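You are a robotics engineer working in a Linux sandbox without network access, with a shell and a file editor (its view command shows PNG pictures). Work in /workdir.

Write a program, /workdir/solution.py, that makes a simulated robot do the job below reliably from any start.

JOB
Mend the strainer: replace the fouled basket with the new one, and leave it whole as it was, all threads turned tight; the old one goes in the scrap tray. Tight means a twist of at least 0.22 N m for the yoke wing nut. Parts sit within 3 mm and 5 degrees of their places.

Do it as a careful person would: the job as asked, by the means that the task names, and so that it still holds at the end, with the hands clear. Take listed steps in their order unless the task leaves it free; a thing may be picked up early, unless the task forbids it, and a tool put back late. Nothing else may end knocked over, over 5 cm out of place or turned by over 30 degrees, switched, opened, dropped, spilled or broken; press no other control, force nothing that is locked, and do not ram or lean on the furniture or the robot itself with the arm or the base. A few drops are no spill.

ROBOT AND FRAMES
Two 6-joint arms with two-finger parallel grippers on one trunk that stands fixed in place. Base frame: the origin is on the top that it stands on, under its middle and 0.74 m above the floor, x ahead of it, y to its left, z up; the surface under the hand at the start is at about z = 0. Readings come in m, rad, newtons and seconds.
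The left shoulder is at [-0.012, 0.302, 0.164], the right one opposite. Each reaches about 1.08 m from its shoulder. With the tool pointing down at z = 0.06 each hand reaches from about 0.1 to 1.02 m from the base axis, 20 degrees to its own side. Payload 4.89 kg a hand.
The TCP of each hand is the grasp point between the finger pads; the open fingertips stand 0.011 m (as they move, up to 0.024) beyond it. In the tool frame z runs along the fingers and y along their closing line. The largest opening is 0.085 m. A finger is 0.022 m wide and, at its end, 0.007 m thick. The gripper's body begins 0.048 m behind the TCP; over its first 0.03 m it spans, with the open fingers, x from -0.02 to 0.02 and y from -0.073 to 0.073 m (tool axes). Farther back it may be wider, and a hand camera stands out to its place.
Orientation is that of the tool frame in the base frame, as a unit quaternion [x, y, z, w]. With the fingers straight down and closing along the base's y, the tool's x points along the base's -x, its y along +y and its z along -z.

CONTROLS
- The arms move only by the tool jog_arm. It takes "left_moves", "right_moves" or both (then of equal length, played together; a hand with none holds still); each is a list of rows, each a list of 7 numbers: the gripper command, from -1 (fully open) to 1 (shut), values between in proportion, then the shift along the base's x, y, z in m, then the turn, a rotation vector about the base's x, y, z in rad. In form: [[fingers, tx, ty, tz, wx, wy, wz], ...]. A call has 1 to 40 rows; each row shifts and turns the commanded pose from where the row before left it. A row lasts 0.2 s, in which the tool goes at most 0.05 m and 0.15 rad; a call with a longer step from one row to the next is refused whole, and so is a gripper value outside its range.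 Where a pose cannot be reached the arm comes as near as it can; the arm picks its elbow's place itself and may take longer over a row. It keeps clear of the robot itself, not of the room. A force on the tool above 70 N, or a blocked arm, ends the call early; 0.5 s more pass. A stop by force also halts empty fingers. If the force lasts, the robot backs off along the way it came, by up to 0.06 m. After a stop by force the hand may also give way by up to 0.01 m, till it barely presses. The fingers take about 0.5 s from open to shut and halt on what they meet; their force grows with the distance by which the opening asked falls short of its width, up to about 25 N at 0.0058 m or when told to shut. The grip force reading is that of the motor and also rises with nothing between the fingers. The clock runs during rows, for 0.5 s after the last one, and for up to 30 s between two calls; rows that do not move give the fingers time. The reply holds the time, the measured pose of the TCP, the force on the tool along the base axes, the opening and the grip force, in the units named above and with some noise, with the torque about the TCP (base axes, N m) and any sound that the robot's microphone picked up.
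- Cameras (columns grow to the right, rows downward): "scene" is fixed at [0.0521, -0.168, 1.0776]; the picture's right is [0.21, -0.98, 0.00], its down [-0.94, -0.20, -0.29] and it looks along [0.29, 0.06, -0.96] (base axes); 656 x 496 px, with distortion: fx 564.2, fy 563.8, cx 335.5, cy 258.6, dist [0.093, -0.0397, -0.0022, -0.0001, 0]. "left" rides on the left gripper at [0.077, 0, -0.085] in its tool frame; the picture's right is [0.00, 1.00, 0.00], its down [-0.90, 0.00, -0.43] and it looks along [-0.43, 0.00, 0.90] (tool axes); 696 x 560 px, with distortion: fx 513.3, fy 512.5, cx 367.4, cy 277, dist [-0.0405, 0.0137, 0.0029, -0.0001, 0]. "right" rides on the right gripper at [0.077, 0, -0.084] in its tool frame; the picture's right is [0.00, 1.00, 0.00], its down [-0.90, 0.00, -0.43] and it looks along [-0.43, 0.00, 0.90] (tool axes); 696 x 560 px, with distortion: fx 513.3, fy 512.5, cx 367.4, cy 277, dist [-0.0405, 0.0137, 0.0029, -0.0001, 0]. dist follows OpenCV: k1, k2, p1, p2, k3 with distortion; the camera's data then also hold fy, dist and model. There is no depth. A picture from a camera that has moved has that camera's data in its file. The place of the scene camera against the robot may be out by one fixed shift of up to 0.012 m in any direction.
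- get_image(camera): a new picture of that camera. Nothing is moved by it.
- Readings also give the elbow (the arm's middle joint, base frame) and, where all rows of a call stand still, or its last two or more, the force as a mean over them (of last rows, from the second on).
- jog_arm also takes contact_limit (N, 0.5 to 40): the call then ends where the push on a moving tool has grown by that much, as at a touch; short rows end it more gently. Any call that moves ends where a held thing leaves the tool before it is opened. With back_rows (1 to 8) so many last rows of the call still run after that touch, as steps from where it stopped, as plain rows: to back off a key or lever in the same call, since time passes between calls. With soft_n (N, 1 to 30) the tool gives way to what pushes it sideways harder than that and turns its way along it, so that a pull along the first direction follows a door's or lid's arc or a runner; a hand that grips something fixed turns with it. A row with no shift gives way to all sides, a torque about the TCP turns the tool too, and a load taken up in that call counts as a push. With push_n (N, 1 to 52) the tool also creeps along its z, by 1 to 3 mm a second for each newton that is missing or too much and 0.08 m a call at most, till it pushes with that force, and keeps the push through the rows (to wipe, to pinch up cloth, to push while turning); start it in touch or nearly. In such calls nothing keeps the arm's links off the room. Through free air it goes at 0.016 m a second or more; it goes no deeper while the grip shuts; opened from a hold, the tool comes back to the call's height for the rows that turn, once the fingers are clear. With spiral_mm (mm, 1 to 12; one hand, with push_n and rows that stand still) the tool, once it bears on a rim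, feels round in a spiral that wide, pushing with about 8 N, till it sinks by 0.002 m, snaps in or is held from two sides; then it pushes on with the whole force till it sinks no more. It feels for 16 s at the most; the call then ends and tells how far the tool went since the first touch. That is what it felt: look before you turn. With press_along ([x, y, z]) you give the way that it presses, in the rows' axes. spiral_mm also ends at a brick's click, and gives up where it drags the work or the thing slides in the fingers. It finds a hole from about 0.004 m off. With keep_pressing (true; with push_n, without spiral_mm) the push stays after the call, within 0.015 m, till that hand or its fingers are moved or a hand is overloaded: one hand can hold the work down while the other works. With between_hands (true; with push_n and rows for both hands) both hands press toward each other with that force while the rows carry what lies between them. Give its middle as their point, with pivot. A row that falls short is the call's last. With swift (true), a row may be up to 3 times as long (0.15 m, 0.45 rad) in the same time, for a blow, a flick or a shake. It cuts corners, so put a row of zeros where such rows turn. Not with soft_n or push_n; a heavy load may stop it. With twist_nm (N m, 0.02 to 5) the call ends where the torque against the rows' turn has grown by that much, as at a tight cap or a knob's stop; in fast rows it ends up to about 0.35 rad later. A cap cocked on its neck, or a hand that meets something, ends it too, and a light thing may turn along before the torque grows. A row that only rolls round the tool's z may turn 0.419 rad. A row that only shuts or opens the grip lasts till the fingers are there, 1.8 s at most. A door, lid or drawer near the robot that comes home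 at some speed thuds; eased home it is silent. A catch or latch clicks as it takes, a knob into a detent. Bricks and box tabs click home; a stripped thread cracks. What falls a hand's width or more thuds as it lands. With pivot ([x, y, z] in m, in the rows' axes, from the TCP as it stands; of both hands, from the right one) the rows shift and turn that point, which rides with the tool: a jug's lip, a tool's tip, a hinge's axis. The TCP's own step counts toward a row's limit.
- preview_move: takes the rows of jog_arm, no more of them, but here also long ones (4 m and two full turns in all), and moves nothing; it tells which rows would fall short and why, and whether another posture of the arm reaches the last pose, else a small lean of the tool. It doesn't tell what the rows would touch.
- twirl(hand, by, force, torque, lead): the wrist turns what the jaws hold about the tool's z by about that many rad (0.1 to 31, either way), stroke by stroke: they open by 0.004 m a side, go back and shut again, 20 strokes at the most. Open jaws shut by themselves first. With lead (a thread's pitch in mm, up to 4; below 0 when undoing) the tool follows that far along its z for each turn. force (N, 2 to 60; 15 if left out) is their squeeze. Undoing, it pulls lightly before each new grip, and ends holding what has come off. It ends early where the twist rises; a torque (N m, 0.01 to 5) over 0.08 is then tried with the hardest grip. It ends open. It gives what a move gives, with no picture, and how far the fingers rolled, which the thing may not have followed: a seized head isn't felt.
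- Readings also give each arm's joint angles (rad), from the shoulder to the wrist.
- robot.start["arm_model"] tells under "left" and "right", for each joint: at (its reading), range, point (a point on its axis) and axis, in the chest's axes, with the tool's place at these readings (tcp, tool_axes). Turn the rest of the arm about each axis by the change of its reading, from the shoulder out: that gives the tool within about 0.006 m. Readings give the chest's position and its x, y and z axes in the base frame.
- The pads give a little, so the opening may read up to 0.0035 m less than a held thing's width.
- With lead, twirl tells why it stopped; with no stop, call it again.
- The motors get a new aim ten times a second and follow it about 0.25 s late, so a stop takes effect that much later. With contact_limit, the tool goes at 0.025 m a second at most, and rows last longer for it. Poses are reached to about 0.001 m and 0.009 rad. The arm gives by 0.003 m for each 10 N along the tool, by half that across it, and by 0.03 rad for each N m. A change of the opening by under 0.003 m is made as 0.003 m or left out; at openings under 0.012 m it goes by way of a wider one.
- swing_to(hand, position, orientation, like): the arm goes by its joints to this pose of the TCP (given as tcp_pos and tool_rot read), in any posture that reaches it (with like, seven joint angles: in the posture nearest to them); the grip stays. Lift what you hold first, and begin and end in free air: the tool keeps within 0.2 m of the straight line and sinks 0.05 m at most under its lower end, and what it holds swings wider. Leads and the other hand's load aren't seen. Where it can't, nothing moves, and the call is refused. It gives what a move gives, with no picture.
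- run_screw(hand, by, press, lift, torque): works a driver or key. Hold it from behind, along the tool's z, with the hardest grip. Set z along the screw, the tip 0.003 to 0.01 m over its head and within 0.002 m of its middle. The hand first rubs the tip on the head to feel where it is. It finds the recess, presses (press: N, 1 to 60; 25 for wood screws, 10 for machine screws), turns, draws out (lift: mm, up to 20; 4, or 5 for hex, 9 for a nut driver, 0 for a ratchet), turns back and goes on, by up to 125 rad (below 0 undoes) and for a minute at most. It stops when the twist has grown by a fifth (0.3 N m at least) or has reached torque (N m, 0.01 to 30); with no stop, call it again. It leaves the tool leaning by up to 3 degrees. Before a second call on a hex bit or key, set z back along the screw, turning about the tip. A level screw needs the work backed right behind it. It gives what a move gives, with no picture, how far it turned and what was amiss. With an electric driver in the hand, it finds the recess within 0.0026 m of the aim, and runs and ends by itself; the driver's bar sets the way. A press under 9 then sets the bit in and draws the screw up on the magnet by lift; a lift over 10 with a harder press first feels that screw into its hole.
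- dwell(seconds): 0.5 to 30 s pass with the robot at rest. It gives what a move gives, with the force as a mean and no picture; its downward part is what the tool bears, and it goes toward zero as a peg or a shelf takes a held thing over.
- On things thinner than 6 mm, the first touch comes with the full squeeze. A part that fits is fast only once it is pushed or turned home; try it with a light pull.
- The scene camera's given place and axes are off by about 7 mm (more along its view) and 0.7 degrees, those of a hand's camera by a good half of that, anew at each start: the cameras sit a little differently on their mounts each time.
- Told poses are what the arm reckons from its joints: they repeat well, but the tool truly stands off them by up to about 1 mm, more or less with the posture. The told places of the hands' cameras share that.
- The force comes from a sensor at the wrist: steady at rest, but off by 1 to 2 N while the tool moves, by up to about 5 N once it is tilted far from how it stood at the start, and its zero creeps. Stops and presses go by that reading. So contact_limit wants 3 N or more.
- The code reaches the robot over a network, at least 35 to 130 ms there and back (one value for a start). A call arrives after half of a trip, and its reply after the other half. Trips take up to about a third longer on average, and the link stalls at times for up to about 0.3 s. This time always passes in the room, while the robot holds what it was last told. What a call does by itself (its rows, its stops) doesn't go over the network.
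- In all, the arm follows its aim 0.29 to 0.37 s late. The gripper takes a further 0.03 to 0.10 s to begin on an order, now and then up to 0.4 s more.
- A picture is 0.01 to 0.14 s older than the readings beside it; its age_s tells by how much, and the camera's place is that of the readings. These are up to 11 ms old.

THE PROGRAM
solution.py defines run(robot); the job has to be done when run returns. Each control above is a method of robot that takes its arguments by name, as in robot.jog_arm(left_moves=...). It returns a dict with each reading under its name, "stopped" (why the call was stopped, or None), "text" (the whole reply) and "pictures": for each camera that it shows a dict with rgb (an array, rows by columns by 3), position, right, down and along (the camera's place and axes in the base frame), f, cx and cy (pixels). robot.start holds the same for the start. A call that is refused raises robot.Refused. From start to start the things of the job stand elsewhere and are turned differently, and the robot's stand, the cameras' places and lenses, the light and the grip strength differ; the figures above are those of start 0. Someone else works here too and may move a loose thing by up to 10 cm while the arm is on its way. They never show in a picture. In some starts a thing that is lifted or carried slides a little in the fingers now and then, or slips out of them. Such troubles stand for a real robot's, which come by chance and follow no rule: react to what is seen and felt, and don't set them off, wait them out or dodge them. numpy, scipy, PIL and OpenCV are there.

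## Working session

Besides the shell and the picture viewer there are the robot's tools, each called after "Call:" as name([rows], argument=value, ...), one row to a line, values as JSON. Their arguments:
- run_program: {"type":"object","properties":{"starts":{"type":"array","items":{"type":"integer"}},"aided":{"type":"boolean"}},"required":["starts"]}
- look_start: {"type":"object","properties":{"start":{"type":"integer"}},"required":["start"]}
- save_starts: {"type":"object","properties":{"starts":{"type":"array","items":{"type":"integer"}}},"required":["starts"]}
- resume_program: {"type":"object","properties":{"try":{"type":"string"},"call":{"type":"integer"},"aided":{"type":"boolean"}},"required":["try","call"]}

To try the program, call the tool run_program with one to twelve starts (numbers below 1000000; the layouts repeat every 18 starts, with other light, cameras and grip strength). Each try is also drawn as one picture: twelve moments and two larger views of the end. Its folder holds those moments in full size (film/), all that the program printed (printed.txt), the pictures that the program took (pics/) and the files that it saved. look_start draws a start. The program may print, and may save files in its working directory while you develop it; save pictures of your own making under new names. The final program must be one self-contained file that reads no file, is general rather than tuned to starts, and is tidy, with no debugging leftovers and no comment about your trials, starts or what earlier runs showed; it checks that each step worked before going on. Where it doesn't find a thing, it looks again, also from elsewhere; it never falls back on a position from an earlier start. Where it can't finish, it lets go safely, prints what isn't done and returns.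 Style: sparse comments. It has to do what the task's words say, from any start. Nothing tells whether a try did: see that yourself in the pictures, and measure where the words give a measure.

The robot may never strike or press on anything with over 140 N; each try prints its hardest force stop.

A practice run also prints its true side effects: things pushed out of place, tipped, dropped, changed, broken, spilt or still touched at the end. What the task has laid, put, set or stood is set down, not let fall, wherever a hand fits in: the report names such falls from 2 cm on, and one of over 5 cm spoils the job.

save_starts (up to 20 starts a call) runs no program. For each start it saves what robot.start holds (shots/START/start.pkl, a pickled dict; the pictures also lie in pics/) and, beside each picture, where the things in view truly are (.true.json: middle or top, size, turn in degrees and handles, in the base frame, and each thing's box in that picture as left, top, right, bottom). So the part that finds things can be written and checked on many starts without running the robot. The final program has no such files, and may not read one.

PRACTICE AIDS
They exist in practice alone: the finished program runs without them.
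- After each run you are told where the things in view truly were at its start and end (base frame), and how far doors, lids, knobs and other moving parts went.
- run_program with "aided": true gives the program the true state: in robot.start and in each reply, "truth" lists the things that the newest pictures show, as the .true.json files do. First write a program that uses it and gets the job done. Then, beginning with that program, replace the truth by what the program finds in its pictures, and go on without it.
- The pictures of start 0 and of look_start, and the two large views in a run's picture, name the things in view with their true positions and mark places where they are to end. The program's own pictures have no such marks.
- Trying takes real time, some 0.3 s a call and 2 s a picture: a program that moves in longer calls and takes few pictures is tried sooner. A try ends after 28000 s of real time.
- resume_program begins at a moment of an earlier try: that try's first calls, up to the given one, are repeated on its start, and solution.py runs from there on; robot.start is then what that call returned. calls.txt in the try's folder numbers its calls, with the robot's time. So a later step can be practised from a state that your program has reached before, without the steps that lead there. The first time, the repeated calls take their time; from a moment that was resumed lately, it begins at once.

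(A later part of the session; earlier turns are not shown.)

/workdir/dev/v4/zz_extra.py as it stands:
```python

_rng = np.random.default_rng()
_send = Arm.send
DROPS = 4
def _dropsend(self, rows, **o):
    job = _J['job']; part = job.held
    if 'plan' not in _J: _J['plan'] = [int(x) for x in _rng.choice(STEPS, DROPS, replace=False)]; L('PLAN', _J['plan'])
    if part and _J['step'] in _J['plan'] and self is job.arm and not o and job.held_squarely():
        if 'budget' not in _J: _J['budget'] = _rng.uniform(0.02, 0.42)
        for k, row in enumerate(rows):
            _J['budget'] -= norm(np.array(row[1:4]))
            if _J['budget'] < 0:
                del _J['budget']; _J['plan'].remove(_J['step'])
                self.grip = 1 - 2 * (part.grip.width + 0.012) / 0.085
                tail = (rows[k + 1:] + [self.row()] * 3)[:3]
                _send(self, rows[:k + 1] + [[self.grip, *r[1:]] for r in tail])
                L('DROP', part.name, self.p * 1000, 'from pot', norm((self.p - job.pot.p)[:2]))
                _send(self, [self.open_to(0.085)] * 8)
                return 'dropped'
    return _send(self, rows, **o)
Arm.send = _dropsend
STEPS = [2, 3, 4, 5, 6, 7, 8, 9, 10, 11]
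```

```bash
cd /workdir; cat src/c_job.py
```

```text
# ---------------------------------------------------------------- the job

CARRY = 0.208
PITCH = 1.25 * MM
THREAD = 8 * MM
TIGHT = 0.55
TRIES = 12
FOUND, CERTAIN = 0.3, 0.42
FLAT = (0.004, 0.004, 0, 0, 0, 0.1)
CELL = 0.005
GRID = np.stack(np.meshgrid(np.arange(0.0, 0.6, CELL), np.arange(-0.74, 0.48, CELL), [0]), -1)[:, :, 0]
SURVEY = [(0.28, -0.12), (0.28, 0.16), (0.29, -0.34), (0.30, -0.56), (0.20, -0.12), (0.22, 0.1)]

# The fingers close on a point of the part along one of its axes, and their tips go so deep past that point.
# ROUND: along any line across its z axis. ROUGH: along any level line, just to move it to where there is room.
# A part is fitted only from a grip along its y axis.
ROUND, ROUGH = 3, 4
Grip = namedtuple('Grip', 'axis point depth width opening')
NUT_GRIPS = (Grip(1, (0, 0, 0.006), 0.004, 0.018, 0.056), Grip(1, (0, 0, 0.006), 0.004, 0.018, 0.028),
             Grip(0, (0, 0, 0.017), 0.008, 0.042, 0.056),
             *(Grip(ROUGH, (0, 0, 0.009), 0.007, 0.012, opening) for opening in (0.056, 0.036)))
YOKE_GRIPS = (Grip(1, (0, 0, 0.006), 0.004, 0.022, 0.045), Grip(2, (0, 0, 0.006), -0.002, 0.012, 0.024),
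              *(Grip(ROUGH, (x, 0, 0.006), 0.004, 0.012, 0.045) for x in (0, 0.03, -0.03, 0.058, -0.058)))
LID_GRIPS = (Grip(1, (0, 0, 0.03), 0.01, 0.048, 0.07), Grip(ROUND, (0, 0, 0.03), 0.01, 0.048, 0.07),
             Grip(ROUND, (0, 0, 0.04), 0.008, 0.048, 0.066))
BASKET_GRIPS = (Grip(1, (0, 0, 0.109), 0.01, 0.008, 0.03), Grip(ROUND, (0, 0, 0.07), 0.008, 0.057, 0.08),
                *(Grip(ROUND, (0, 0, z), 0.008, 0.057, 0.072) for z in (0.045, 0.02)))

# How a part may lie: its tilt and its roll about its own axis, in degrees.
NUT_POSES = (0, 0), (90, 0), (122, 0), (150, 0), (180, 0), (45, 90)
YOKE_POSES = (0, 0), (90, 0), (25, 90), (60, 90)
LID_POSES = (0, 0), (20, 0), (40, 0), (125, 0), (180, 0)
BASKET_POSES = (0, 0), (30, 0), (30, 90), (55, 0), (55, 90), (90, 0), (90, 60), (90, 120), (120, 45)
PITCHES = 0, 0.25, -0.25, 0.5, -0.5, 0.8, 1.05


class Part:
    """A loose part. seat: its place on the pot; entry: the height at which it meets the pot on the way there."""

    def __init__(self, name, shape, seat, entry, grips, poses):
        self.name, self.shape, self.grips, self.grip = name, shape, grips, grips[0]
        self.seat, self.entry = np.array(seat) * MM, entry * MM
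        self.poses = [Rot.from_euler('XZ', pose, degrees=True).as_matrix() for pose in poses]
        self.body = None
        self.seated, self.lost = True, False

    def grasps(self, grip, pitches):
        """The tool poses for a grip; a pitch above zero leans the hand with its camera upward."""
        body = self.body
        if grip.axis < ROUND:
            lines = np.outer([1, -1], body.R[:, grip.axis])
        else:
            level = unit(np.cross(body.R[:, 2], UP) if body.tilt > 0.1 else body.R[:, 0] * [1, 1, 0])
            lines = [turn((UP if grip.axis == ROUGH else body.R[:, 2]) * a) @ level for a in np.arange(16) * PI / 8]
        for y in (unit(line * [1, 1, grip.axis != 0]) for line in lines if abs(line[2]) < 0.6):
            z = unit(y * y[2] - UP)
            for pitch in pitches:
                R = np.column_stack([np.cross(y, z), y, z]) @ turn(0, pitch, 0)
                tip = body.world(grip.point) + grip.depth * R[:, 2]
                floor = body.bottom + 0.0015 + abs(R[2, :2]) @ [0.011, grip.width / 2 + 0.007]
                tip += R[:, 0] * np.clip(max(floor - tip[2], 0) * R[2, 0] / (R[2, 0] ** 2 + 0.01), -0.006, 0.006)
                tip[2] = max(tip[2], floor)
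                yield tip - fingertip(grip.width) * R[:, 2], R

    def grasp_like(self, R):
        """The tool pose for its present grip that is nearest to this orientation."""
        return max(self.grasps(self.grip, PITCHES), key=lambda pose: (pose[1] * R).sum())

    def pose_in_hand(self, p, R):
        """Its pose in the tool frame once the fingers have closed: they centre it, and turn a bar along their pads."""
        point, own = (self.body.world(self.grip.point) - p) @ R * [1, 0, 1], R.T @ self.body.R
        if self.grip.axis == ROUGH and self.shape is YOKE:
            own = turn(0, 0, -wrap(heading(own[:, 0]), PI)) @ own
        return point - own @ self.grip.point, own

    def run_up(self, p, R):
        """From how far back along its axis the tool comes to a grasp, so as to start above the part."""
        top = 0.175 if self.seated else 0.0
        return np.clip((max(top, self.body.corners[:, 2].max()) + 0.035 - p[2]) / max(-R[2, 2], 0.1), 0.035, 0.1)

    def free_body(self, play, axes=np.eye(3)):
        """A copy of its body for a fit; the turn of the level lid cannot be seen."""
        blind = self.shape is LID and self.body.tilt < 0.2
        return Body(self.shape, self.body.p, self.body.R, np.multiply(play, [1, 1, 1, 1, 1, not blind]), axes)


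def squeeze(gaps, wanted):
    """A cost for the least of the gaps falling short of what is wanted."""
    return 3 * max(0.0, 1 - gaps.min() / wanted) if gaps.min() > 0 else np.inf


class Job:
    def __init__(self, robot):
        self.robot, self.arm, self.camera = robot, Arm(robot, 'right'), Camera()
        self.nuts = [Part('wing nut', NUT, (x, 0, 171), STUD_TOP, NUT_GRIPS, NUT_POSES) for x in (STUD_X, -STUD_X)]
        self.yoke = Part('yoke', YOKE, (0, 0, 159), STUD_TOP, YOKE_GRIPS, YOKE_POSES)
        self.lid = Part('lid', LID, (0, 0, 119), 125, LID_GRIPS, LID_POSES)
        self.old = Part('fouled basket', FOULED, (0, 0, 24), 125, BASKET_GRIPS, BASKET_POSES)
        self.new = Part('new basket', BASKET, (0, 0, 24), 125, BASKET_GRIPS, BASKET_POSES)
        self.new.seated = False
        self.parts = [*self.nuts, self.yoke, self.lid, self.old, self.new]
        self.pot = self.tray = self.held = self.in_hand = None
        self.studs, self.clutter, self.wall = [], [], 0.55
        self.setbacks, self.vain_searches, self.picked = 0, 0, []
        self.bare = np.zeros(GRID.shape[:2], bool)

    # ---- looking

    def follow_hand(self):
        if self.held:
            p, R = self.in_hand
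            self.held.body = Body(self.held.shape, self.arm.p + self.arm.R @ p, self.arm.R @ R)

    def look(self):
        arm = self.arm
        picture = self.robot.get_image(camera=arm.side)['pictures'][arm.side]
        self.follow_hand()
        return View(picture, self.camera, Body(fingers(round(arm.width, 3)), arm.p, arm.R))

    def vantage(self, spot, height):
        """A point above a spot, or as near to that as the robot's body and the wall allow."""
        nearest, farthest = 0.28 if spot[1] < -0.25 else 0.19, np.clip(self.wall - 0.245, 0.28, 0.42)
        return np.clip([*spot[:2], height], (nearest, -0.6, 0), (farthest, 0.2, 1))

    def overlook(self, spot, height=0.45, opening=0.085):
        """A view straight down on a spot of the table, or from as near to that as the arm allows."""
        R = pointing(0, np.arctan2(0.43, 0.9))
        centre = self.arm.swung(wrist(self.vantage(spot, height) - R @ [0.077, 0, -0.084], R))
        self.go(centre + WRIST * R[:, 2], R, None if self.held else opening)
        return self.look()

    def look_round(self, spot):
        """Views of a spot from three sides."""
        p, views = self.arm.swung(self.vantage(spot, 0.25 + 0.06 * (spot[2] > 0.1))), []
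        for roll in (-2.1, 0, 2.1):
            self.go(p, pointing(self.arm.swing(p) - roll), 0.085)
            views.append(self.look())
        return views

    def scan(self, view, bodies):
        """Which cells of the table the view shows past these bodies, and which of those look bare."""
        shown = np.zeros(self.bare.size, np.uint8)
        shown[view.visible(GRID.reshape(-1, 3), [view.hand, *bodies])] = 1
        pixels = view.project(GRID)
        shown = view.inside(pixels) & (cv2.erode(shown.reshape(self.bare.shape), np.ones((5, 5))) > 0)
        return shown, shown & (view.sample(view.clutter[None], 0, pixels) == 0)

    def map_table(self, views, bodies):
        """Notes the bare table. What stands at its back is taken to rise steeply, with a wall close behind it."""
        shown, self.bare = np.any([self.scan(view, bodies) for view in views], axis=0)
        unknown = (shown & ~self.bare & (GRID[..., 0] > 0.27)).astype(np.uint8)
        unknown = cv2.morphologyEx(cv2.morphologyEx(unknown, cv2.MORPH_CLOSE, np.ones((3, 3))),
                                   cv2.MORPH_OPEN, np.ones((3, 3)))
        count, labels = cv2.connectedComponents(unknown)
        for foot in (GRID[labels == i] / MM for i in range(1, count)):
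            if len(foot) > 200:
                wedge = np.vstack([foot, foot + [170, 0, 0], foot + [170, 0, 280]])
                self.clutter.append(Body(Shape(hidden=[wedge]), np.zeros(3)))
                self.bare &= self.clutter[-1].gaps(GRID) > MM
        if self.clutter:
            self.wall = min(body.corners[:, 0].min() for body in self.clutter) + 0.26
        self.clutter.append(Body(UNSEEN_CORNER, (self.wall, 0, 0)))

    def room(self, points):
        """How far the bare table reaches round each point."""
        bare = cv2.medianBlur(self.bare.astype(np.uint8), 3)
        x, y = np.moveaxis(np.round((points - GRID[0, 0])[..., :2] / CELL).astype(int), -1, 0)
        return cv2.distanceTransform(bare, cv2.DIST_L2, 5)[y, x] * CELL

    def bodies(self, *left_out):
        return [part.body for part in self.parts if part.body and not part.lost and part not in left_out]

    def around(self, part):
        """The bodies that may hide a part."""
        hollow = (part.seated or part.lost) and part.seat[2] < 0.1
        return self.bodies(part) + ([Body(BORE, self.pot.p), *self.studs] if hollow else [self.pot])

    def seat(self, part):
        """Where the part belongs on the pot."""
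        a, b = (stud.p for stud in self.studs)
        if part.entry < 0.15:
            a, b = self.pot.world([(STUD_X * MM, 0, 0), (-STUD_X * MM, 0, 0)])
        p = (a + b) / 2 + (a - b) * part.seat[0] / (2 * STUD_X * MM) + UP * part.seat[2]
        return Body(part.shape, p, turn(0, 0, heading(a - b)), FLAT)

    def place_pot(self, pot):
        for part in self.parts:
            if part.seated and part.body:
                part.body.p, part.body.R = pot.world(self.pot.local(part.body.p)), pot.R @ self.pot.R.T @ part.body.R
        self.pot = pot
        self.studs = [Body(STUD, pot.world([x * MM, 0, 0]), pot.R, (0.5 * MM, 0.5 * MM, 0, 0, 0, 0))
                      for x in (STUD_X, -STUD_X)]

    def see_pot(self, view):
        pot = self.pot.moved()
        refine([view], [pot], self.bodies(), reach=3)
        if pot.score < 0.25:
            guesses = [Body(shape, self.pot.p, self.pot.R, FLAT) for shape in (POT, STRAINER)]
            found = best(*(search(view, guess, 0.12, 0.7) for guess in guesses))
            if found.score < 0.25:
                raise Trouble('the pot is not in sight')
            pot = Body(POT, found.p, found.R, FLAT)
        self.place_pot(pot)
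        refine([view], self.studs, self.bodies(), reach=1.5)

    def see_tray(self, view):
        others = [self.pot, *self.bodies()]
        tray = best(fitted([view], self.tray, others), search(view, self.tray, 0.15, PI / 2, others=others))
        if tray.score > FOUND:
            self.tray = tray
        return tray.score > FOUND

    def see(self, view, part, radius):
        """Updates a part's pose from a view, looking within a radius if it is not where it was."""
        others, guess = self.around(part), part.free_body(FLAT)
        body = fitted([view], guess, others)
        sharp = body.outline > 0.6
        stayed = (sharp or body.score > 0.2) and norm(body.p - guess.p) < 0.003
        if body.score < CERTAIN and not (sharp and stayed):
            other = search(view, guess, radius, PI / 2 * bool(guess.play[5]), others=others)
            if other.score > max(FOUND, body.score + 0.05 * stayed):
                body = other
        if stayed or body.score > FOUND:
            part.body = body
        return part.body is body

    def see_held(self, view):
        """Measures how the held part sits in the fingers."""
        part, arm = self.held, self.arm
        guess = part.free_body((0.003, 0.001, 0.003, 0.005, 0.05, 0.1), arm.R)
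        body = guess.moved()
        refine([view], [body], reach=5)
        for axis in arm.R.T[1:2 + (part.shape is NUT)]:
            if body.score < CERTAIN:
                body = best(body, search(view, guess, 0.02, 0.6, axis))
        if body.score < 0.25:
            raise Trouble(f'the {part.name} is not seen in the fingers')
        # One picture tells the distance poorly, so a small change of height is not believed.
        rise = guess.middle[2] - body.middle[2]
        if abs(rise) < 0.002:
            ray = body.middle - view.p
            body = body.moved(ray * rise / ray[2])
        part.body = body
        self.in_hand = (body.p - arm.p) @ arm.R, arm.R.T @ body.R

    def survey(self):
        """Finds the strainer, the new basket and the tray, and calibrates the camera on the strainer."""
        found, views = {shape: Body(shape, np.zeros(3)) for shape in (STRAINER, BASKET, TRAY)}, []
        for spot in SURVEY:
            views.append(view := self.overlook(spot))
            if self.camera.table is None:
                self.camera.table = np.median(view.chroma[:view.size[1] * 2 // 3].reshape(-1, 2), axis=0)
            for shape, known in found.items():
                if known.score < CERTAIN:
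                    guess = Body(shape, [*view.p[:2], 0], play=(0.01, 0.01, 0.003, 0, 0, 0.2))
                    found[shape] = best(known, search(view, guess, 0.38, PI / 2))
            known = [body for body in found.values() if body.score > FOUND]
            if len(views) > 3 and len(known) == 3:
                break
            self.arm.mind(np.vstack([np.zeros(3), *(body.corners for body in known)]))
            self.arm.least_swing += 0.1
        else:
            raise Trouble('the strainer, the new basket and the tray were not all found')
        for body in known:
            body.p[2] = 0
        self.new.body, self.tray = found[BASKET], found[TRAY]
        self.calibrate(found[STRAINER])
        self.map_table(views, [self.pot, self.tray, *self.bodies()])

    def calibrate(self, strainer):
        views = []
        for quarter, side, z in ((1.5, 0.02, 0.31), (0.5, -0.02, 0.25), (-0.5, -0.03, 0.28), (-1.5, 0.02, 0.24)):
            R = pointing(self.arm.swing(strainer.p) - quarter * PI / 2)
            self.go(strainer.p + UP * z + R[:, 1] * side, R)
            views.append(self.look())
        self.camera.bias = np.mean([view.told_p - view.hand.p for view in views], axis=0) * [1, 1, 0]
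        camera_play = np.array([0.003, 0.003, 0.006, 0.006, 0.006, 0.006])
        strainer.play = np.array([0.01, 0.01, 0.01, 0, 0, 0.02])
        seen = np.array([search(view, strainer, 0.025, 0).p for view in views])
        strainer = Body(STRAINER, seen.mean(0) * [1, 1, 0], strainer.R, (0.004, 0.004, 0, 0, 0, 0.01))
< truncated lines 283-497 >
... self.in_hand = part.pose_in_hand(arm.p, skew @ R)
        arm.send([arm.open_to(0)])
        if not self.grips(part):
            raise Trouble(f'the fingers missed the {part.name}')

    def grips(self, part):
        return self.arm.width > 0.003 if part.grip.axis == ROUGH else abs(self.arm.width - part.grip.width) < 0.004

    def check_grip(self):
        if not self.grips(self.held):
            raise Trouble(f'the {self.held.name} has left the fingers')

    def held_squarely(self):
        return self.held.grip.axis == 1 and self.in_hand[1][2, 2] < -0.95

    def lift(self, part):
        """Draws the gripped part off the pot or the table."""
        arm = self.arm
        way = max(part.entry - part.body.bottom, 0) * (part.body.bottom > 0.02) + 0.008
        back = part.run_up(arm.p, arm.R)
        self.held = part
        if arm.feel_to(arm.p[2] + way, 9):
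            self.held = None
            raise Trouble(f'the {part.name} ' + ('does not come free' if self.grips(part) else 'has left the fingers'))
        part.seated = False
        if arm.R[2, 2] > -0.99:
            arm.move((arm.aim_p - back * arm.aim_R[:, 2], arm.aim_R))

    def drag(self, part):
        """Draws a low part into the open, with the shut fingers pressed on its top."""
        arm, skin, goal = self.arm, part.body.world(part.shape.skin), self.free_spots()[0]
        top = np.r_[part.body.middle[:2], part.body.corners[:, 2].max()]
        part.lost = True

        def worth(way):
            gaps = [min(self.gaps(skin + share * way).min(), 0.03) for share in (0.2, 0.5, 1)]
            return sum(gaps) - 0.2 * norm(top + way - goal) + 2 * min(norm((top + way)[:2] - arm.base), 0.3)

        way = max((turn(0, 0, a)[0] * 0.04 for a in np.arange(16) * PI / 8), key=worth)
        turns = [pointing(yaw, pitch) for yaw in np.arange(12) * PI / 6 for pitch in PITCHES[:5]]
        options = [(0, top - fingertip(0) * R[:, 2], R, MM, 0.06) for R in turns]
        if top[2] < 0.075 and (option := self.pick(options)):
            p, R = option[1:3]
            self.go(p - 0.06 * R[:, 2], R, MM)
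            arm.move((p + UP * 0.012, R))
            if arm.feel_to(p[2] - 0.006):
                arm.wipe(way)

    def pick_up(self, part):
        if self.held is part:
            return
        if not part.seated:
            self.locate(part)
        try:
            self.seize(part)
        except OutOfReach:
            if not part.seated:
                self.drag(part)
            raise
        self.lift(part)

    def let_go(self, body):
        """Opens, backs off and checks that the part stays where that body is, unless it is meant to tip over."""
        arm, part = self.arm, self.held
        arm.send([arm.open_to(part.grip.opening)])
        self.held, part.body = None, body
        arm.move((arm.aim_p - part.run_up(arm.p, arm.R) * arm.aim_R[:, 2], arm.aim_R))
        if body.tilt > 0.05:
            part.lost = True
            return
        view = self.look()
        if part.seated:
            self.see_pot(view)
        if not self.see(view, part, 0.02):
            raise Trouble(f'the {part.name} did not stay where it was put')

    def hover(self, place, height):
        """Carries the held part to above a place, and looks."""
        self.go(*self.holding_at(place.moved(UP * height)))
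        self.check_grip()
        view = self.look()
        if self.held_squarely():
            self.see_held(view)
        return view

    def set_down(self, place):
        arm, part = self.arm, self.held
        self.hover(place, 0.05)
        p, R = self.holding_at(place)
        arm.move((p + UP * 0.03, R), (p + UP * 0.012, R), step=0.015)
        square = self.held_squarely()
        touched = arm.feel_to(p[2] - 0.005 * square, 3.5)
        self.check_grip()
        if square and (not touched or arm.p[2] > p[2] + 0.005):
            self.bare &= norm(GRID - place.p) > 0.02
            raise Trouble(f'the {part.name} does not come to rest where it should')
        self.let_go(place)

    def park(self, part):
        """Sets the held part on a free spot, as upright as the hand can manage."""
        tilts = [0] if self.held_squarely() else [PI] if part.grip.axis == ROUGH else [0, 0.35, 0.75, 1.57, 2, PI]
        place = self.choose_place(self.free_spots(), tilts)
        if self.held_squarely():
            room = self.room(place.middle)
            shown, bare = self.scan(self.hover(place, CARRY), [part.body])
            self.bare &= bare | ~shown | (norm((GRID - place.middle)[..., :2]) > 0.045)
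            if self.room(place.middle) < min(room, 0.04):
                raise Trouble(f'the place for the {part.name} is no longer free')
        self.set_down(place)

    def fit(self, part):
        """Puts the held part in its place on the pot; where it stops short of that, it feels round for the way in."""
        arm, nut = self.arm, part.shape is NUT
        options = []
        for spin in (turn(0, 0, a) for a in np.arange(0, 2 * PI, PI / 8 if nut else PI)):
            p, R = self.holding_at(self.seat(part).moved(spin=spin))
            options.append((abs(arm.roll(p, R) + 2) if nut else norm(rotvec(spin)), p, R, None, 0.08, spin))
        if not (option := self.pick(options)):
            raise Trouble(f'the place of the {part.name} is out of reach')
        rest = part.seat[2] + THREAD * nut
        for _ in range(3):
            p, R = self.holding_at(self.seat(part).moved(UP * (CARRY - part.seat[2]), option[-1]))
            self.go(p + R @ [-0.012, 0.02, 0], R)
            self.check_grip()
            view = self.look()
            self.see_held(view)
            self.see_pot(view)
            place = self.seat(part).moved(UP * (rest - part.seat[2]), option[-1])
            p, R = self.holding_at(place)
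            if norm((p - arm.p)[:2]) > 0.035:
                continue
            over = p[2] + part.entry + 0.004 - rest
            arm.move(*[(np.r_[p[:2], arm.p[2]], R)] * 2, (np.r_[p[:2], over], R), step=0.02)
            arm.feel_to(p[2] - 0.003)
            if arm.p[2] > p[2] + 0.0025 and part is not self.new and self.grips(part):
                arm.feel_round()
            self.check_grip()
            if arm.p[2] < p[2] + 0.0025 or arm.feel_to(over, 9):
                self.check_grip()
                part.seated = True
                return self.let_go(place)
        raise Trouble(f'the {part.name} does not go into its place')

    # ---- threads

    def regrip(self, nut, angle):
        """Opens, turns the wrist back by an angle and grips the nut again, giving way to any sideways push."""
        arm = self.arm
        shift = np.clip(arm.read('contact_force') * 0.1 * MM, -MM, MM)
        shift[2] = nut.grasp_like(arm.R)[0][2] - arm.aim_p[2]
        rows = [arm.open_to(nut.grip.opening), *arm.spin(angle), arm.row(shift), arm.open_to(0)]
        if arm.send(rows) or not self.grips(nut):
            raise Trouble('the fingers missed the wing nut')

    def threaded(self):
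        """Whether the gripped nut resists a light pull; if it does not, it is left lifted a little."""
        arm = self.arm
        start = arm.aim_p[2]
        held = arm.feel_to(start + 0.005, 5) and arm.p[2] < start + 0.004
        if held:
            arm.send(arm.rows([arm.above(start)]))
        return held

    def seize_nut(self, nut, low, high):
        """Grips a nut on its stud with the wrist's roll between low and high; the hub allows a little skew."""
        def excess(p, R):
            roll = self.arm.roll(p, R)
            return roll - np.clip(roll, low, high)

        self.seize(nut, lambda p, R: 10 * abs(excess(p, R)), excess)

    def unscrew(self, nut):
        arm = self.arm
        self.seize_nut(nut, 0.3, 2.85)
        for _ in range(24):
            if arm.send(arm.spin(PI, PITCH / 2), twist_nm=1.2):
                raise Trouble('the wing nut does not turn')
            nut.body.p[2] = min(nut.body.p[2] + PITCH / 2, nut.seat[2] + THREAD)
            if nut.body.p[2] > nut.seat[2] + THREAD - 0.2 * MM and not self.threaded():
                return self.lift(nut)
            self.regrip(nut, -PI)
        raise Trouble('the wing nut does not come off')

    def screw_down(self, nut):
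        arm = self.arm
        self.seize_nut(nut, -2.85, -0.3)
        caught = False
        for _ in range(24):
            left = nut.body.p[2] - nut.seat[2]
            push = [arm.row((0, 0, -MM))] * (not caught)
            if arm.send(push + arm.spin(-PI, -PITCH / 2, 0.4 if left > 1.5 * MM else 0.25), twist_nm=0.15):
                if left > 2.5 * MM:
                    raise Trouble('the wing nut binds on its thread')
                nut.body.p[2] = nut.seat[2]
                return
            if not caught:
                start = arm.aim_p[2]
                caught = self.threaded()
                if not caught:
                    arm.feel_to(start)
            nut.body.p[2] = max(nut.body.p[2] - caught * PITCH / 2, nut.seat[2])
            self.regrip(nut, PI)
        raise Trouble('the wing nut does not run down')

    def tighten(self, nut):
        arm = self.arm
        self.seize_nut(nut, -2.85, 0.3)
        while arm.read('joint angles')[6] < 2.9:
            twist = arm.twist()
            if twist > TIGHT:
                return
            if arm.send(arm.spin(-np.clip((TIGHT + 0.04 - twist) / 1.6, 0.04, 0.25), step=0.1)):
                break
        raise Trouble('the wing nut does not get tight')

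    def leave(self, nut):
        arm = self.arm
        arm.send([arm.open_to(nut.grip.opening)])
        arm.move(arm.above(arm.p[2] + 0.035))
        view = self.look()
        self.see_pot(view)
        if not self.see(view, nut, 0.004) or norm(nut.body.p - self.seat(nut).p) > 0.002:
            raise Trouble('the wing nut is not down on the yoke')

    # ---- steps

    def in_tray(self, part):
        return not part.lost and (abs(self.tray.local(part.body.corners)) < [0.085, 0.075, 0.14]).all()

    def parked(self, part):
        return not (part.lost or self.held or part.body.tilt > 0.05 or part.body.bottom > 0.002)

    def in_place(self, part):
        seat, body = self.seat(part), part.body
        aligned = part.shape is LID or abs(wrap(body.yaw - seat.yaw, PI)) < 0.08
        return part.seated and (part.shape is NUT or aligned and norm(body.p - seat.p) < 0.0035)

    def remove(self, part):
        if part.seated and part.shape is NUT:
            self.unscrew(part)
        if not self.parked(part):
            self.pick_up(part)
            self.park(part)
        if not self.parked(part):
            raise Trouble(f'the {part.name} does not stand upright yet')

    def scrap(self, part):
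        if not (part.seated or self.held):
            self.see_tray(self.overlook(self.tray.p))
            self.locate(part)
            if self.in_tray(part):
                return
        self.pick_up(part)
        spots = self.tray.world([(x, 0, 0.004) for x in (0, 0.025, -0.025)])
        place, aimed_at = self.choose_place(spots, [0, 1.6] if self.held_squarely() else [1.6, 0.35]), self.tray.p
        if not self.see_tray(self.hover(place, CARRY)) and not self.see_tray(self.overlook(self.tray.p)):
            raise Trouble('the tray is not in sight')
        if norm(self.tray.p - aimed_at) > 0.01:
            raise Trouble('the tray has moved')
        self.set_down(place)
        if not self.in_tray(part):
            raise Trouble(f'the {part.name} is not seen in the tray yet')

    def install(self, part):
        if not self.in_place(part):
            self.pick_up(part)
            if self.held_squarely():
                self.fit(part)
            else:
                self.park(part)
        if not self.in_place(part):
            raise Trouble(f'the {part.name} is not in its place yet')
        if part.shape is NUT:
            self.screw_down(part)
            self.leave(part)

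    def fasten(self, nut):
        if not nut.seated:
            self.install(nut)
        self.tighten(nut)
        self.leave(nut)

    def recover(self, parts):
        """Gets the hand clear after a trouble. Of these parts, only one that is still held is trusted."""
        arm = self.arm
        self.follow_hand()
        if self.held and not self.grips(self.held):
            self.held = None
        for part in parts:
            part.lost = part is not self.held
        if not self.held:
            arm.send([arm.open_to(min(arm.width + 0.015, 0.085))])
        if arm.p[2] < 0.25:
            arm.feel(arm.p - 0.04 * arm.R[:, 2], arm.R, 12)

    def attempt(self, action, *parts):
        self.vain_searches, self.picked = 0, []
        for self.setbacks in range(TRIES):
            if self.vain_searches > 2:
                break
            try:
                for part in parts:
                    if part.lost:
                        self.find(part)
                action(*parts)
                return True
            except (Trouble, self.robot.Refused) as trouble:
                print(f'{action.__name__}: {trouble}')
                self.recover(parts)
        return False

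    def steps(self):
        outer = [*self.nuts, self.yoke, self.lid]
        return [('find the parts', self.survey),
                *((f'take off the {part.name}', self.remove, part) for part in outer),
                ('put the fouled basket in the tray', self.scrap, self.old),
                *((f'put on the {part.name}', self.install, part) for part in [self.new, *outer[::-1]]),
                *(('tighten the wing nut', self.fasten, nut) for nut in self.nuts[::-1]),
                ('check that the fouled basket is in the tray', self.scrap, self.old)]

    def can_wait(self, steps):
        """Whether the first step may be left to the last one: the fouled basket is at least out of the pot."""
        return steps[0][1] == self.scrap and len(steps) > 1 and not (self.old.seated or self.held)

    def clear_start(self):
        """Swings the left arm out of the way and draws the right hand in."""
        left, arm = Arm(self.robot, 'left'), self.arm
        way = (0.34, 0.42, 0.34), (0.28, 0.7, 0.34), (0.05, 0.84, 0.45), (-0.25, 0.78, 0.45)
        left.send(left.rows([(np.array(p), DOWN) for p in way]))
        arm.now = left.now
        reach = turn(0, 0, arm.swing(arm.p))[:, 0]
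        arm.move((arm.p - reach * max(0.0, arm.p[0] - 0.4) / reach[0] + UP * (0.34 - arm.p[2]), DOWN))

    def run(self):
        arm, steps = self.arm, self.steps()
        self.clear_start()
        while steps and (self.attempt(*steps[0][1:]) or self.can_wait(steps)):
            steps.pop(0)
        if steps:
            print('Not done:', '; '.join(step[0] for step in steps))
        if self.held and not self.attempt(self.remove, self.held) and self.held:
            arm.feel_to(0)
            arm.send([arm.open_to(self.held.grip.opening)])
        arm.send(arm.rows([arm.above(0.33)]))


def run(robot):
    Job(robot).run()
```

```bash
cd /workdir; sed -n 283,500p src/c_job.py; cat src/zz_extra.py; cat build.py; cat dev/lint.py
```

```text
        self.camera.error[:3] += np.mean([(strainer.p - p) @ view.told_R for p, view in zip(seen, views)], axis=0)
        refine(views, [strainer], reach=6, camera_play=camera_play * [1, 1, 1, 0, 0, 0])
        self.place_pot(Body(POT, strainer.p, strainer.R, FLAT))
        shown = [*self.nuts, self.yoke, self.lid]
        for part in shown:
            part.body = self.seat(part)
            part.body = part.free_body(FLAT)
        refine(views, [self.pot, *(part.body for part in shown)], reach=4, camera_play=camera_play)
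        if min(self.yoke.body.score, self.lid.body.score) < CERTAIN:
            self.camera.error = np.zeros(6)
            raise Trouble('the strainer is not where it was seen')
        self.place_pot(self.pot)
        self.lid.body.R = self.pot.R

    def hunt(self, view, part, areas):
        """The part's best fit in each area (spot, radius) for each way that it may lie; the best first."""
        guesses = [Body(part.shape, np.zeros(3), R, (0.006, 0.006, 0.005, 0, 0, 0.15)) for R in part.poses]
        fits = [search(view, guess.resting(spot), radius, PI, others=self.around(part) + self.clutter)
                for guess in guesses for spot, radius in areas]
        return sorted((body for body in fits if body.score > 0.15), key=merit, reverse=True)

    def inspect(self, part, views, spot):
        """The pose on a spot that best explains the views, of those in which the part runs through nothing else."""
        views = sorted(views, key=lambda view: norm(view.project(spot) - view.size * [0.5, 0.35]))
        others, solids, fits = self.around(part), [Body(BORE, self.pot.p), *self.bodies(part)], []
        for _ in range(2):
            fits += [pinpoint(views, guess, others) for guess in self.hunt(views[0], part, [(spot, 0.03)])[:4]]
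            views.append(views.pop(0))
        fits += [polish(views, body, others) for body in sorted(fits, key=merit)[-3:]]

        def possible(body):
            skin = body.world(part.shape.skin)
            return body.bottom > -0.008 and max(np.mean(solid.gaps(skin) < -MM) for solid in solids) < 0.1

        return max(filter(possible, fits), key=merit, default=Body(part.shape, spot))

    def find(self, part):
        """Looks for a part that may lie anywhere, in any pose."""
        part.lost, tried, likeliest = True, [-UP], Body(part.shape, UP)
        needed = {NUT: 0.38, LID: 0.4, YOKE: 0.5}.get(part.shape, FOUND)
        self.see_pot(self.overlook(self.pot.p))
        areas = [(self.seat(part).p, 0.005), *((self.pot.p + UP * z, 0.11) for z in (0.012, 0.125, 0.17))]
        for i, place in enumerate([part.body.middle, self.pot.p, *SURVEY, (0.42, 0.15), (0.42, -0.5)]):
            view = self.overlook(place, opening=0.085 if (i + self.setbacks) % 2 else 0.015)
            if not (self.new.seated or self.new.lost):
                self.see(view, self.new, 0.06)
            for hit in self.hunt(view, part, [(view.p * [1, 1, 0], 0.3), *areas])[:6]:
                spot = np.r_[hit.middle[:2], max(hit.bottom, 0)]
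                if hit.score > 0.22 and norm(tried - spot).min() > 0.025:
                    tried.append(spot)
                    likeliest = best(likeliest, self.inspect(part, [view, *self.look_round(spot)], spot))
                    if likeliest.score > needed:
                        return self.settle(part, likeliest)
        self.vain_searches += 1
        if likeliest.score < 0.8 * needed:
            raise Trouble(f'the {part.name} is not to be found')
        self.settle(part, likeliest)

    def settle(self, part, body):
        """Takes a found pose over, with what the part rests on."""
        if part.shape is YOKE and body.tilt > PI / 2:
            body = body.moved(spin=turn(body.R[:, 0] * PI))
        if body.R[:, 0] @ part.body.R[:, 0] < 0:
            body = body.moved(spin=turn(body.R[:, 2] * PI))
        seat = self.seat(part).p
        part.seated = body.tilt < 0.05 and norm((body.p - seat)[:2]) < 0.004 and body.p[2] < part.entry - 0.002
        foot = np.r_[body.corners[body.corners[:, 2].argmin(), :2], MM]
        level = max(seat[2] * part.seated, 0.012 * (self.pot.gaps(foot) < 0), 0.004 * (self.tray.gaps(foot) < 0))
        if body.bottom < level + 0.002:
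            body = body.moved(UP * (level - body.bottom))
        part.body, part.lost = body, False

    def locate(self, part):
        if part.lost or not self.see(self.overlook(part.body.middle, 0.36 + part.body.bottom / 2), part, 0.15):
            self.find(part)

    # ---- planning

    def mind(self):
        self.arm.mind(np.vstack([body.corners for body in (self.pot, *self.bodies(self.held))]))

    def go(self, p, R, opening=None):
        """Travels to a pose above everything, or directly if it is close by."""
        arm = self.arm
        if opening:
            arm.open_to(opening)
        if self.pot:
            self.mind()
        height = max([CARRY, *(body.corners[:, 2].max() + 0.012 for body in self.bodies(self.held))])
        points = [UP * 0.025]
        if self.held:
            points += [*(self.held.shape.corners @ self.in_hand[1].T + self.in_hand[0])]
        if norm((p - arm.p)[:2]) < 0.03 and norm(rotvec(R @ arm.R.T)) < 0.3:
            arm.move((p, R))
        else:
            arm.travel(p, R, height + norm(np.array(points) + WRIST * UP).max())

    def gaps(self, points, *left_out):
        """How far each point is from the things on the table, save the one in the hand."""
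        fixed = Body(MAST, np.zeros(3)), Body(TRAY_WALLS, self.tray.p, self.tray.R), self.pot, *self.clutter
        return np.min([body.gaps(points) for body in (*fixed, *self.bodies(self.held, *left_out))], axis=0)

    def crowding(self, p, R, opening):
        """A cost for how near the arm comes to things at this pose; infinite if it would touch."""
        tips = fingers(opening).points @ R.T + p
        centres, radii = self.arm.balls(p, R)
        if min(tips[:, 2].min(), (centres[:, 2] - radii).min(), self.wall - (centres[:, 0] + radii).max()) < 0:
            return np.inf
        return squeeze(self.gaps(tips), 0.012) + squeeze(self.gaps(centres) - radii, 0.025)

    def pick(self, options):
        """Of options (cost, p, R, opening, run-up, ...), the cheapest that is in reach and clear of things, or None.

        With no opening, the pose is known to be clear. Poses that were picked before in this step cost more."""
        arm, ranked = self.arm, []
        self.mind()
        for option in options:
            cost, p, R, opening, back = option[:5]
            if abs(arm.roll(p, R)) < 2.95 and arm.swing(wrist(p, R)) > arm.least_swing:
                if opening:
                    cost += 1.5 * sum(norm(p - q) < 0.01 and (R * S).sum() > 2.95 for q, S in self.picked)
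                    for s in (0, back):
                        cost += self.crowding(p - s * R[:, 2], R, opening) if cost < np.inf else 0
                ranked.append((cost + 0.1 * abs(arm.roll(p, R)) + 2 * R[:2, 2] @ R[:2, 2], option))
        for cost, option in sorted(ranked, key=lambda pair: pair[0])[:60]:
            if cost < np.inf and arm.reaches(option[1], option[2], option[4]):
                self.picked.append(option[1:3])
                return option
        return None

    def free_spots(self):
        """Bare places on the table in easy reach, the best first."""
        arm, spots = self.arm, []
        self.mind()

        def distance(point):
            return norm(GRID[..., :2] - point[:2])

        margins = [self.room(GRID) - 0.055, self.gaps(GRID + UP * 0.01) - 0.075, distance(self.pot.p) - 0.15,
                   distance(arm.base) - 0.25, 0.75 - distance(arm.base), distance(arm.base * [1, -1]) - 0.25,
                   distance(np.zeros(2)) - 0.17, 0.43 - GRID[..., 0], GRID[..., 0] - 0.14, GRID[..., 1] + 0.62,
                   0.3 * (arm.swing(GRID) - arm.least_swing - 0.03)]
        worth = np.minimum(np.min(margins, axis=0), 0.01) - 0.05 * distance(self.pot.p)
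        for _ in range(30):
            spot = GRID.reshape(-1, 3)[worth.argmax()]
            worth[distance(spot) < 0.04] = -np.inf
            centres, radii = arm.balls(spot + UP * 0.025, DOWN)
            if (self.gaps(centres) - radii)[-4:].min() > 0.005:
                spots.append(spot)
        return spots[:20]

    def holding_at(self, body):
        """The tool pose that puts the held part where that body is."""
        p, R = self.in_hand
        return body.p - body.R @ R.T @ p, body.R @ R.T

    def choose_place(self, spots, tilts):
        """How the held part is to rest: on one of the spots, at the first of the tilts that the hand can manage."""
        arm, part = self.arm, self.held
        body = Body(part.shape, np.zeros(3), arm.R @ self.in_hand[1])
        axis = unit(np.cross(body.R[:, 2], UP) + 1e-9 * arm.R[:, 1]) if body.tilt < 2.9 else arm.R[:, 1]
        for tilt in tilts:
            righted, options = turn(axis * max(0.0, body.tilt - tilt)), []
            for (rank, spot), yaw in product(enumerate(spots), np.arange(-6, 6) * PI / 6):
                place = body.moved(spin=turn(0, 0, yaw) @ righted).resting(spot + UP * 0.003 * (tilt > 0))
                cost = 0.1 * rank + 0.05 * abs(yaw) + 2 * squeeze(self.gaps(place.world(part.shape.skin)) - 0.005, 0.04)
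                options.append((cost, *self.holding_at(place), part.grip.opening, 0.06, place))
            if option := self.pick(options):
                return option[-1]
        raise Trouble(f'no place for the {part.name} is in reach')

    def choose_grasp(self, part, cost):
        """The best grasp: a square one if it can be, else one from which the part can be stood upright."""
        options = []
        toppled = int(part.grips is BASKET_GRIPS and part.body.tilt > 0.7)
        for rank, grip in enumerate(part.grips[:1] if part.seated else part.grips[toppled:]):
            for p, R in part.grasps(grip, PITCHES[:1 if part.seated else None]):
                x, y, z = part.body.R[:, 2] @ R
                pitch = np.arctan2(x, -z) * (abs(y) < 0.7 and grip.axis != ROUGH)
                awkward = 0.7 * rank + 3 * (grip.axis != 1 or z > -0.95) + 20 * (grip.axis == ROUGH)
                awkward += 5 * abs(pitch - np.clip(pitch, -0.5, 1.05)) * (part is not self.old)
                opening = None if part.seated else grip.opening
                pinched = box((-0.01, 0.01), np.linspace(-0.5, 0.5, 19) * grip.opening, [fingertip(grip.width)])
                if part.seated or self.gaps(pinched @ R.T + p, part).min() > 0:
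                    options.append((cost(p, R) + awkward, p, R, opening, part.run_up(p, R), grip))
        if option := self.pick(options):
            part.grip = option[-1]
            return option[1:3]
        raise OutOfReach(f'the {part.name} cannot be gripped where it is')

    # ---- gripping and letting go

    def seize(self, part, cost=lambda p, R: 0.0, skew=lambda p, R: 0.0):
        """Closes the fingers on the part, looking at it anew before and after the last of the way."""
        arm = self.arm
        part.body = part.body or self.seat(part)
        p, R = self.choose_grasp(part, cost)
        skew = turn(0, 0, skew(p, R))
        back = part.run_up(p, R)
        self.go(p - back * R[:, 2], skew @ R, part.grip.opening)
        for way, leeway in ((back, 0.02), (0, 0.004)):
            view = self.look()
            if part.seated:
                self.see_pot(view)
            if not self.see(view, part, 0.012 if part.seated else 0.12) and (part.shape is NUT or not part.seated):
                raise Trouble(f'the {part.name} is not where it was')
            p, R = part.grasp_like(R)
            if norm((p - way * R[:, 2] - arm.p)[:2]) > leeway or norm(rotvec(skew @ R @ arm.R.T)) > 0.35:
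                raise Trouble(f'the {part.name} has moved')
            arm.move((p - way * R[:, 2], skew @ R))
            if way and arm.feel(p, skew @ R, 5):
                if norm(arm.p - p) > 0.005:
                    raise Trouble(f'the fingers met something beside the {part.name}')
                part.body.p[2] += max(arm.p[2] - p[2], 0) + MM
        self.in_hand = part.pose_in_hand(arm.p, skew @ R)
        arm.send([arm.open_to(0)])
        if not self.grips(part):
            raise Trouble(f'the fingers missed the {part.name}')
_run0 = Job.run
def _run1(self):
    part = self.parts[LOSTPART]; part.lost, part.seated = True, False; part.body = part.body or self.seat(part)
    self.arm.grip = -1.0; self.arm.aim_p, self.arm.aim_R = self.arm.p, self.arm.R
    return _run0(self)
Job.run = _run1
LOSTPART = 4
TRIES = 3
import sys, base64, zlib, pickle
# build.py final | build.py dev [LAST] [statefile]
src = ''.join(open(f'/workdir/src/{n}.py').read() for n in ('a_vision', 'b_arm', 'c_job'))
if sys.argv[1] == 'dev':
    last = int(sys.argv[2]) if len(sys.argv) > 2 else 99
    first, state = 0, ''
    if len(sys.argv) > 3:
        raw = open(sys.argv[3], 'rb').read(); first = int(sys.argv[3][-5:-3]); state = base64.b64encode(zlib.compress(raw)).decode()
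        print('resume at call', pickle.loads(raw)['calls'])
    src += open('/workdir/src/z_dev.py').read() + f'\nFIRST, LAST, STATE = {first}, {last}, {state!r}\n'
    import os
    if os.path.exists('/workdir/src/zz_extra.py'): src += open('/workdir/src/zz_extra.py').read()
open('/workdir/solution.py', 'w').write(src)
compile(src, 'solution.py', 'exec')
import ast,re,collections
s=open('/workdir/solution.py').read(); t=ast.parse(s)
use=collections.Counter()
for n in ast.walk(t):
    if isinstance(n,ast.Name) and isinstance(n.ctx,ast.Load): use[n.id]+=1
    if isinstance(n,ast.Attribute) and isinstance(n.ctx,ast.Load): use[n.attr]+=1
for n in ast.walk(t):
    names=[]
    if isinstance(n,(ast.FunctionDef,ast.ClassDef)): names=[n.name]
    if isinstance(n,ast.Name) and isinstance(n.ctx,ast.Store): names=[n.id]
    if isinstance(n,ast.Attribute) and isinstance(n.ctx,ast.Store): names=[n.attr]
    if isinstance(n,ast.alias): names=[n.asname or n.name]
    for x in names:
        if not use[x] and x not in('_','__init__','run'): print('unused',x,getattr(n,'lineno',''))
    if isinstance(n,ast.FunctionDef):
        loc={m.id for m in ast.walk(n) if isinstance(m,ast.Name) and isinstance(m.ctx,ast.Load)}
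        for a in n.args.args:
            if a.arg not in loc and a.arg!='self': print('unused arg',n.name,a.arg)
        for m in ast.walk(n):
            if isinstance(m,ast.Name) and isinstance(m.ctx,ast.Store) and m.id not in loc and m.id!='_': print('unused local',n.name,m.id)
for i,l in enumerate(s.split('\n'),1):
    if len(l)>120: print('long',i,len(l))
print(len(s.split('\n')),'lines')
```

```bash
cd /workdir; diff dev/v5/a_vision.py src/a_vision.py; cat src/b_arm.py; cat dev/sub.py
```

```text
171c171,172
<             hidden=[lathe((22, 12), (22, 35), sides=16), lathe((30.5, 0), (30.5, 6), sides=16)])
---
>             [(0, radius, 0, -1) for radius in (18.8, 29.5)],
>             [lathe((22, 12), (22, 35), sides=16), lathe((30.5, 0), (30.5, 6), sides=16)])
444a446,461
> 
> 
> def polish(views, body, others):
>     """Improves a fit by trying tilts and rolls that are too large for it to find by itself."""
>     for _ in range(4):
>         free = Body(body.shape, body.p, body.R, (0.008, 0.008, 0.008, 0.3, 0.3, 0.3))
>         spins = body.R.T * [[0.3], [0.3], [0.7]]
>         other = best(*(fitted(views, free.moved(spin=turn(spin)), others, 10) for spin in (*spins, *-spins)))
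>         if other.score < 1.05 * body.score:
>             break
>         body = other
>     return body
> 
> 
> def best(*bodies):
>     return max(bodies, key=lambda body: body.score)


# ---------------------------------------------------------------- moving

SHOULDER, WRIST = 0.1333, 0.242
HAND_BALLS = np.array([(0.08, 0, -0.095, 0.028), (0, 0.05, -0.062, 0.024), (0, -0.05, -0.062, 0.024),
                       (0, 0, -0.082, 0.036), (0, 0, -0.13, 0.045), (0, 0, -0.19, 0.05), (0, 0, -WRIST, 0.06)])


class Trouble(Exception):
    """A step did not work out."""


class FellShort(Trouble):
    """The arm did not get to where it was sent."""


class OutOfReach(Trouble):
    """There is no room for the hand to grip a part."""


def pointing(yaw, pitch=0.0):
    return turn(0, 0, yaw) @ turn(0, pitch, 0) @ DOWN


def wrist(p, R):
    return p - WRIST * R[:, 2]


class Arm:
    """One arm. p and R are its measured pose, aim_p and aim_R the commanded one.

    least_swing is the angle of the first joint below which its housing would touch something."""

    def __init__(self, robot, side):
        self.robot, self.side, self.now, self.grip = robot, side, robot.start, -1.0
        self.base = np.array(robot.start['arm_model'][side]['point'][0][:2])
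        self.aim_p, self.aim_R = self.p, self.R
        self.least_swing = -PI

    def read(self, name):
        return np.array(self.now[f'{self.side}_{name}'])

    @property
    def p(self):
        return self.read('tcp_pos')

    @property
    def R(self):
        return Rot.from_quat(self.read('tool_rot')).as_matrix()

    @property
    def width(self):
        return float(self.read('width'))

    def swing(self, centre):
        """The first joint's angle with the wrist's centre at this place."""
        out = centre[..., :2] - self.base
        return heading(out) - np.arcsin(SHOULDER / np.maximum(norm(out), SHOULDER))

    def wrist_axes(self, centre, along):
        """The axes of the fourth and the fifth joint, for the tool pointing along this line."""
        fourth = turn(0, 0, self.swing(centre))[:, 1]
        return fourth, unit(np.cross(fourth, along))

    def roll(self, p, R):
        """The last joint's angle at this tool pose."""
        return -heading(self.wrist_axes(wrist(p, R), R[:, 2])[1] @ R)

    def balls(self, p, R):
        """Centres and radii of balls that cover the hand behind the fingers, the wrist and the forearm's end."""
        fourth, fifth = self.wrist_axes(wrist(p, R), R[:, 2])
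        joint = wrist(p, R) + 0.1 * fifth - np.outer([0, 0.07, 0.14], fourth)
        return np.vstack([HAND_BALLS[:, :3] @ R.T + p, joint]), np.r_[HAND_BALLS[:, 3], 0.06, 0.06, 0.065]

    def mind(self, points):
        """Sets least_swing for obstacles at these points; the housing is a level capsule out to the shoulder."""
        out = points[:, :2] - self.base
        far, girth = norm(out), np.sqrt(np.maximum(0.09 ** 2 - (points[:, 2] - 0.164) ** 2, 0))
        along = np.sqrt(np.clip(far ** 2 - girth ** 2, 1e-6, SHOULDER ** 2))
        angles = heading(out) - np.arcsin(np.clip((far ** 2 + along ** 2 - girth ** 2) / (2 * far * along), -1, 1))
        self.least_swing = max(angles[(girth > 0) & (far < SHOULDER + girth)], default=-PI)

    def swung(self, centre):
        """The place of the wrist's centre, carried round the arm's base as far as least_swing asks."""
        foot = np.r_[self.base, 0]
        return foot + turn(0, 0, max(0.0, self.least_swing - self.swing(centre))) @ (centre - foot)

    def row(self, shift=(0, 0, 0), spin=(0, 0, 0)):
        return [float(x) for x in (self.grip, *shift, *spin)]

    def miss(self, pose):
        return np.hypot(norm(pose[0] - self.p), 0.1 * norm(rotvec(pose[1] @ self.R.T)))

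    def send(self, rows, **options):
        """Plays the rows and tells why they were stopped, if they were."""
        for i in range(0, len(rows), 40):
            self.now = self.robot.jog_arm(**{f'{self.side}_moves': rows[i:i + 40]}, **options)
            path = [(self.aim_p, self.aim_R)]
            for step in np.repeat(rows[i:i + 40], 10, axis=0) / 10:
                path.append((path[-1][0] + step[1:4], turn(step[4:]) @ path[-1][1]))
            self.aim_p, self.aim_R = path[-1]
            stopped = self.now['stopped']
            if stopped:
                self.aim_p, self.aim_R = min(path, key=self.miss) if "row's line" in stopped else (self.p, self.R)
                return stopped
            if self.miss(path[-1]) > 0.03:
                break
        return None

    def rows(self, poses, step=0.045, angle=0.14):
        rows, p, R = [], self.aim_p, self.aim_R
        for next_p, next_R in poses:
            shift, spin = next_p - p, rotvec(next_R @ R.T)
            count = int(max(norm(shift) / step, norm(spin) / angle)) + 1
            rows += [self.row(shift / count, spin / count)] * count
            p, R = next_p, next_R
        return rows

    def route(self, p, R, height):
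        """Poses that take the wrist to a height, round the arm's base and the trunk's pole, and down to the pose."""
        poses = (self.aim_p, self.aim_R), (p, R)
        rises = [UP * max(0.0, height - wrist(*pose)[2]) for pose in poses]
        start, end = (wrist(*pose) + rise for pose, rise in zip(poses, rises))
        path = np.linspace(start, end, 200)
        for centre, radius in ((self.base, 0.24), (np.zeros(2), 0.21)):
            radius = min(radius, norm(start[:2] - centre), norm(end[:2] - centre))
            out = path[:, :2] - centre
            path[:, :2] = centre + out * np.maximum(1, radius / norm(out))[:, None]
        run = np.r_[0, np.cumsum(norm(np.diff(path, axis=0)) + 1e-9)]
        roll, end_roll = (self.roll(*pose) for pose in poses)
        lean = R[:, 2] - self.aim_R[:, 2]
        angle = np.hypot(self.swing(end) - self.swing(start) - end_roll + roll, norm(lean))
        count = int(max((run[-1] + WRIST * norm(lean)) / 0.043, angle / 0.13)) + 1
        route = [(self.aim_p + rises[0], self.aim_R)] * 2 * bool(rises[0][2] > 0.005)
        for s in np.arange(1, count) / count:
            centre = self.swung(np.array([np.interp(s * run[-1], run, c) for c in path.T]))
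            z = unit(self.aim_R[:, 2] + s * lean)
            x = turn(z * (roll + s * (end_roll - roll))) @ self.wrist_axes(centre, z)[1]
            route.append((centre + WRIST * z, np.column_stack([x, np.cross(z, x), z])))
        return route + [(p + rises[1], R)] * 2 * bool(rises[1][2]) + [(p, R)]

    def reaches(self, p, R, back):
        """Whether the arm can come to this pose along the tool's axis, from so far back."""
        route = self.route(p - back * R[:, 2], R, 0.5)
        rows = self.rows([*route[:-1:2], *((p - s * R[:, 2], R) for s in np.linspace(back, 0, 6))], 1.0, 1.0)
        return 'every row is in reach' in self.robot.preview_move(**{f'{self.side}_moves': rows[:40]})['text']

    def move(self, *poses, step=0.045):
        """Goes through the poses in free air, and keeps the record of the commanded pose true."""
        stopped = self.send(self.rows(poses, step) + [self.row()])
        if stopped:
            raise Trouble(stopped)
        if self.miss((self.aim_p, self.aim_R)) > 0.006:
            self.aim_p, self.aim_R = self.p, self.R
            raise FellShort('the arm fell short')
        self.aim_p = self.aim_p + (self.p - self.aim_p) * [0.15, 0.15, 0.5]
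        self.aim_R = turn(rotvec(self.R @ self.aim_R.T) * [0.08, 0.08, 0.5]) @ self.aim_R

    def travel(self, p, R, height):
        """Follows the route; if the robot's own body bars that, goes by the joints to above the pose."""
        try:
            self.move(*self.route(p, R, height))
        except FellShort:
            high = p + UP * max(0.0, height + 0.05 - wrist(p, R)[2])
            posture = np.r_[self.swing(wrist(p, R)), -0.24, 0, 1.63, 1.39, 1.57, self.roll(p, R)]
            self.now = self.robot.swing_to(hand=self.side, position=high.tolist(), like=posture.tolist(),
                                           orientation=Rot.from_matrix(R).as_quat().tolist())
            self.aim_p, self.aim_R = self.p, self.R
            self.move((p, R))

    def above(self, z):
        """The commanded pose at another height."""
        return np.r_[self.aim_p[:2], z], self.aim_R

    def feel(self, p, R, limit=4.0):
        """Goes to the pose, or until the tool touches something; tells whether it did."""
        return bool(self.send(self.rows([(p, R)], step=0.004), contact_limit=limit))

    def feel_to(self, z, limit=4.0):
        return self.feel(*self.above(z), limit)

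    def feel_round(self):
        """Presses down in a small spiral, to find the way in."""
        self.send([self.row()] * 2, push_n=6, spiral_mm=3)
        self.aim_p, self.aim_R = self.p - UP * 0.002, self.R

    def wipe(self, shift):
        """Slides along while pressing down."""
        self.send(self.rows([(self.aim_p + shift, self.aim_R)], step=0.006), push_n=10, press_along=[0, 0, -1])
        self.aim_p, self.aim_R = self.p - UP * 0.002, self.R

    def twist(self):
        """The torque about the vertical; a mean, as single readings chatter under load."""
        readings = [self.read('moment')[2]]
        for _ in range(3):
            self.send([self.row()])
            readings.append(self.read('moment')[2])
        return np.mean(readings)

    def open_to(self, width):
        self.grip = float(np.clip(1 - 2 * width / 0.085, -1, 1))
        return self.row()

    def spin(self, angle, rise=0.0, step=0.4):
        count = int(abs(angle) / step) + 1
        return [self.row((0, 0, rise / count), (0, 0, angle / count))] * count
def sub(f,a,b):
    f='/workdir/src/'+f+'.py'
    s=open(f).read(); assert s.count(a)==1,(s.count(a),a); open(f,'w').write(s.replace(a,b))
```

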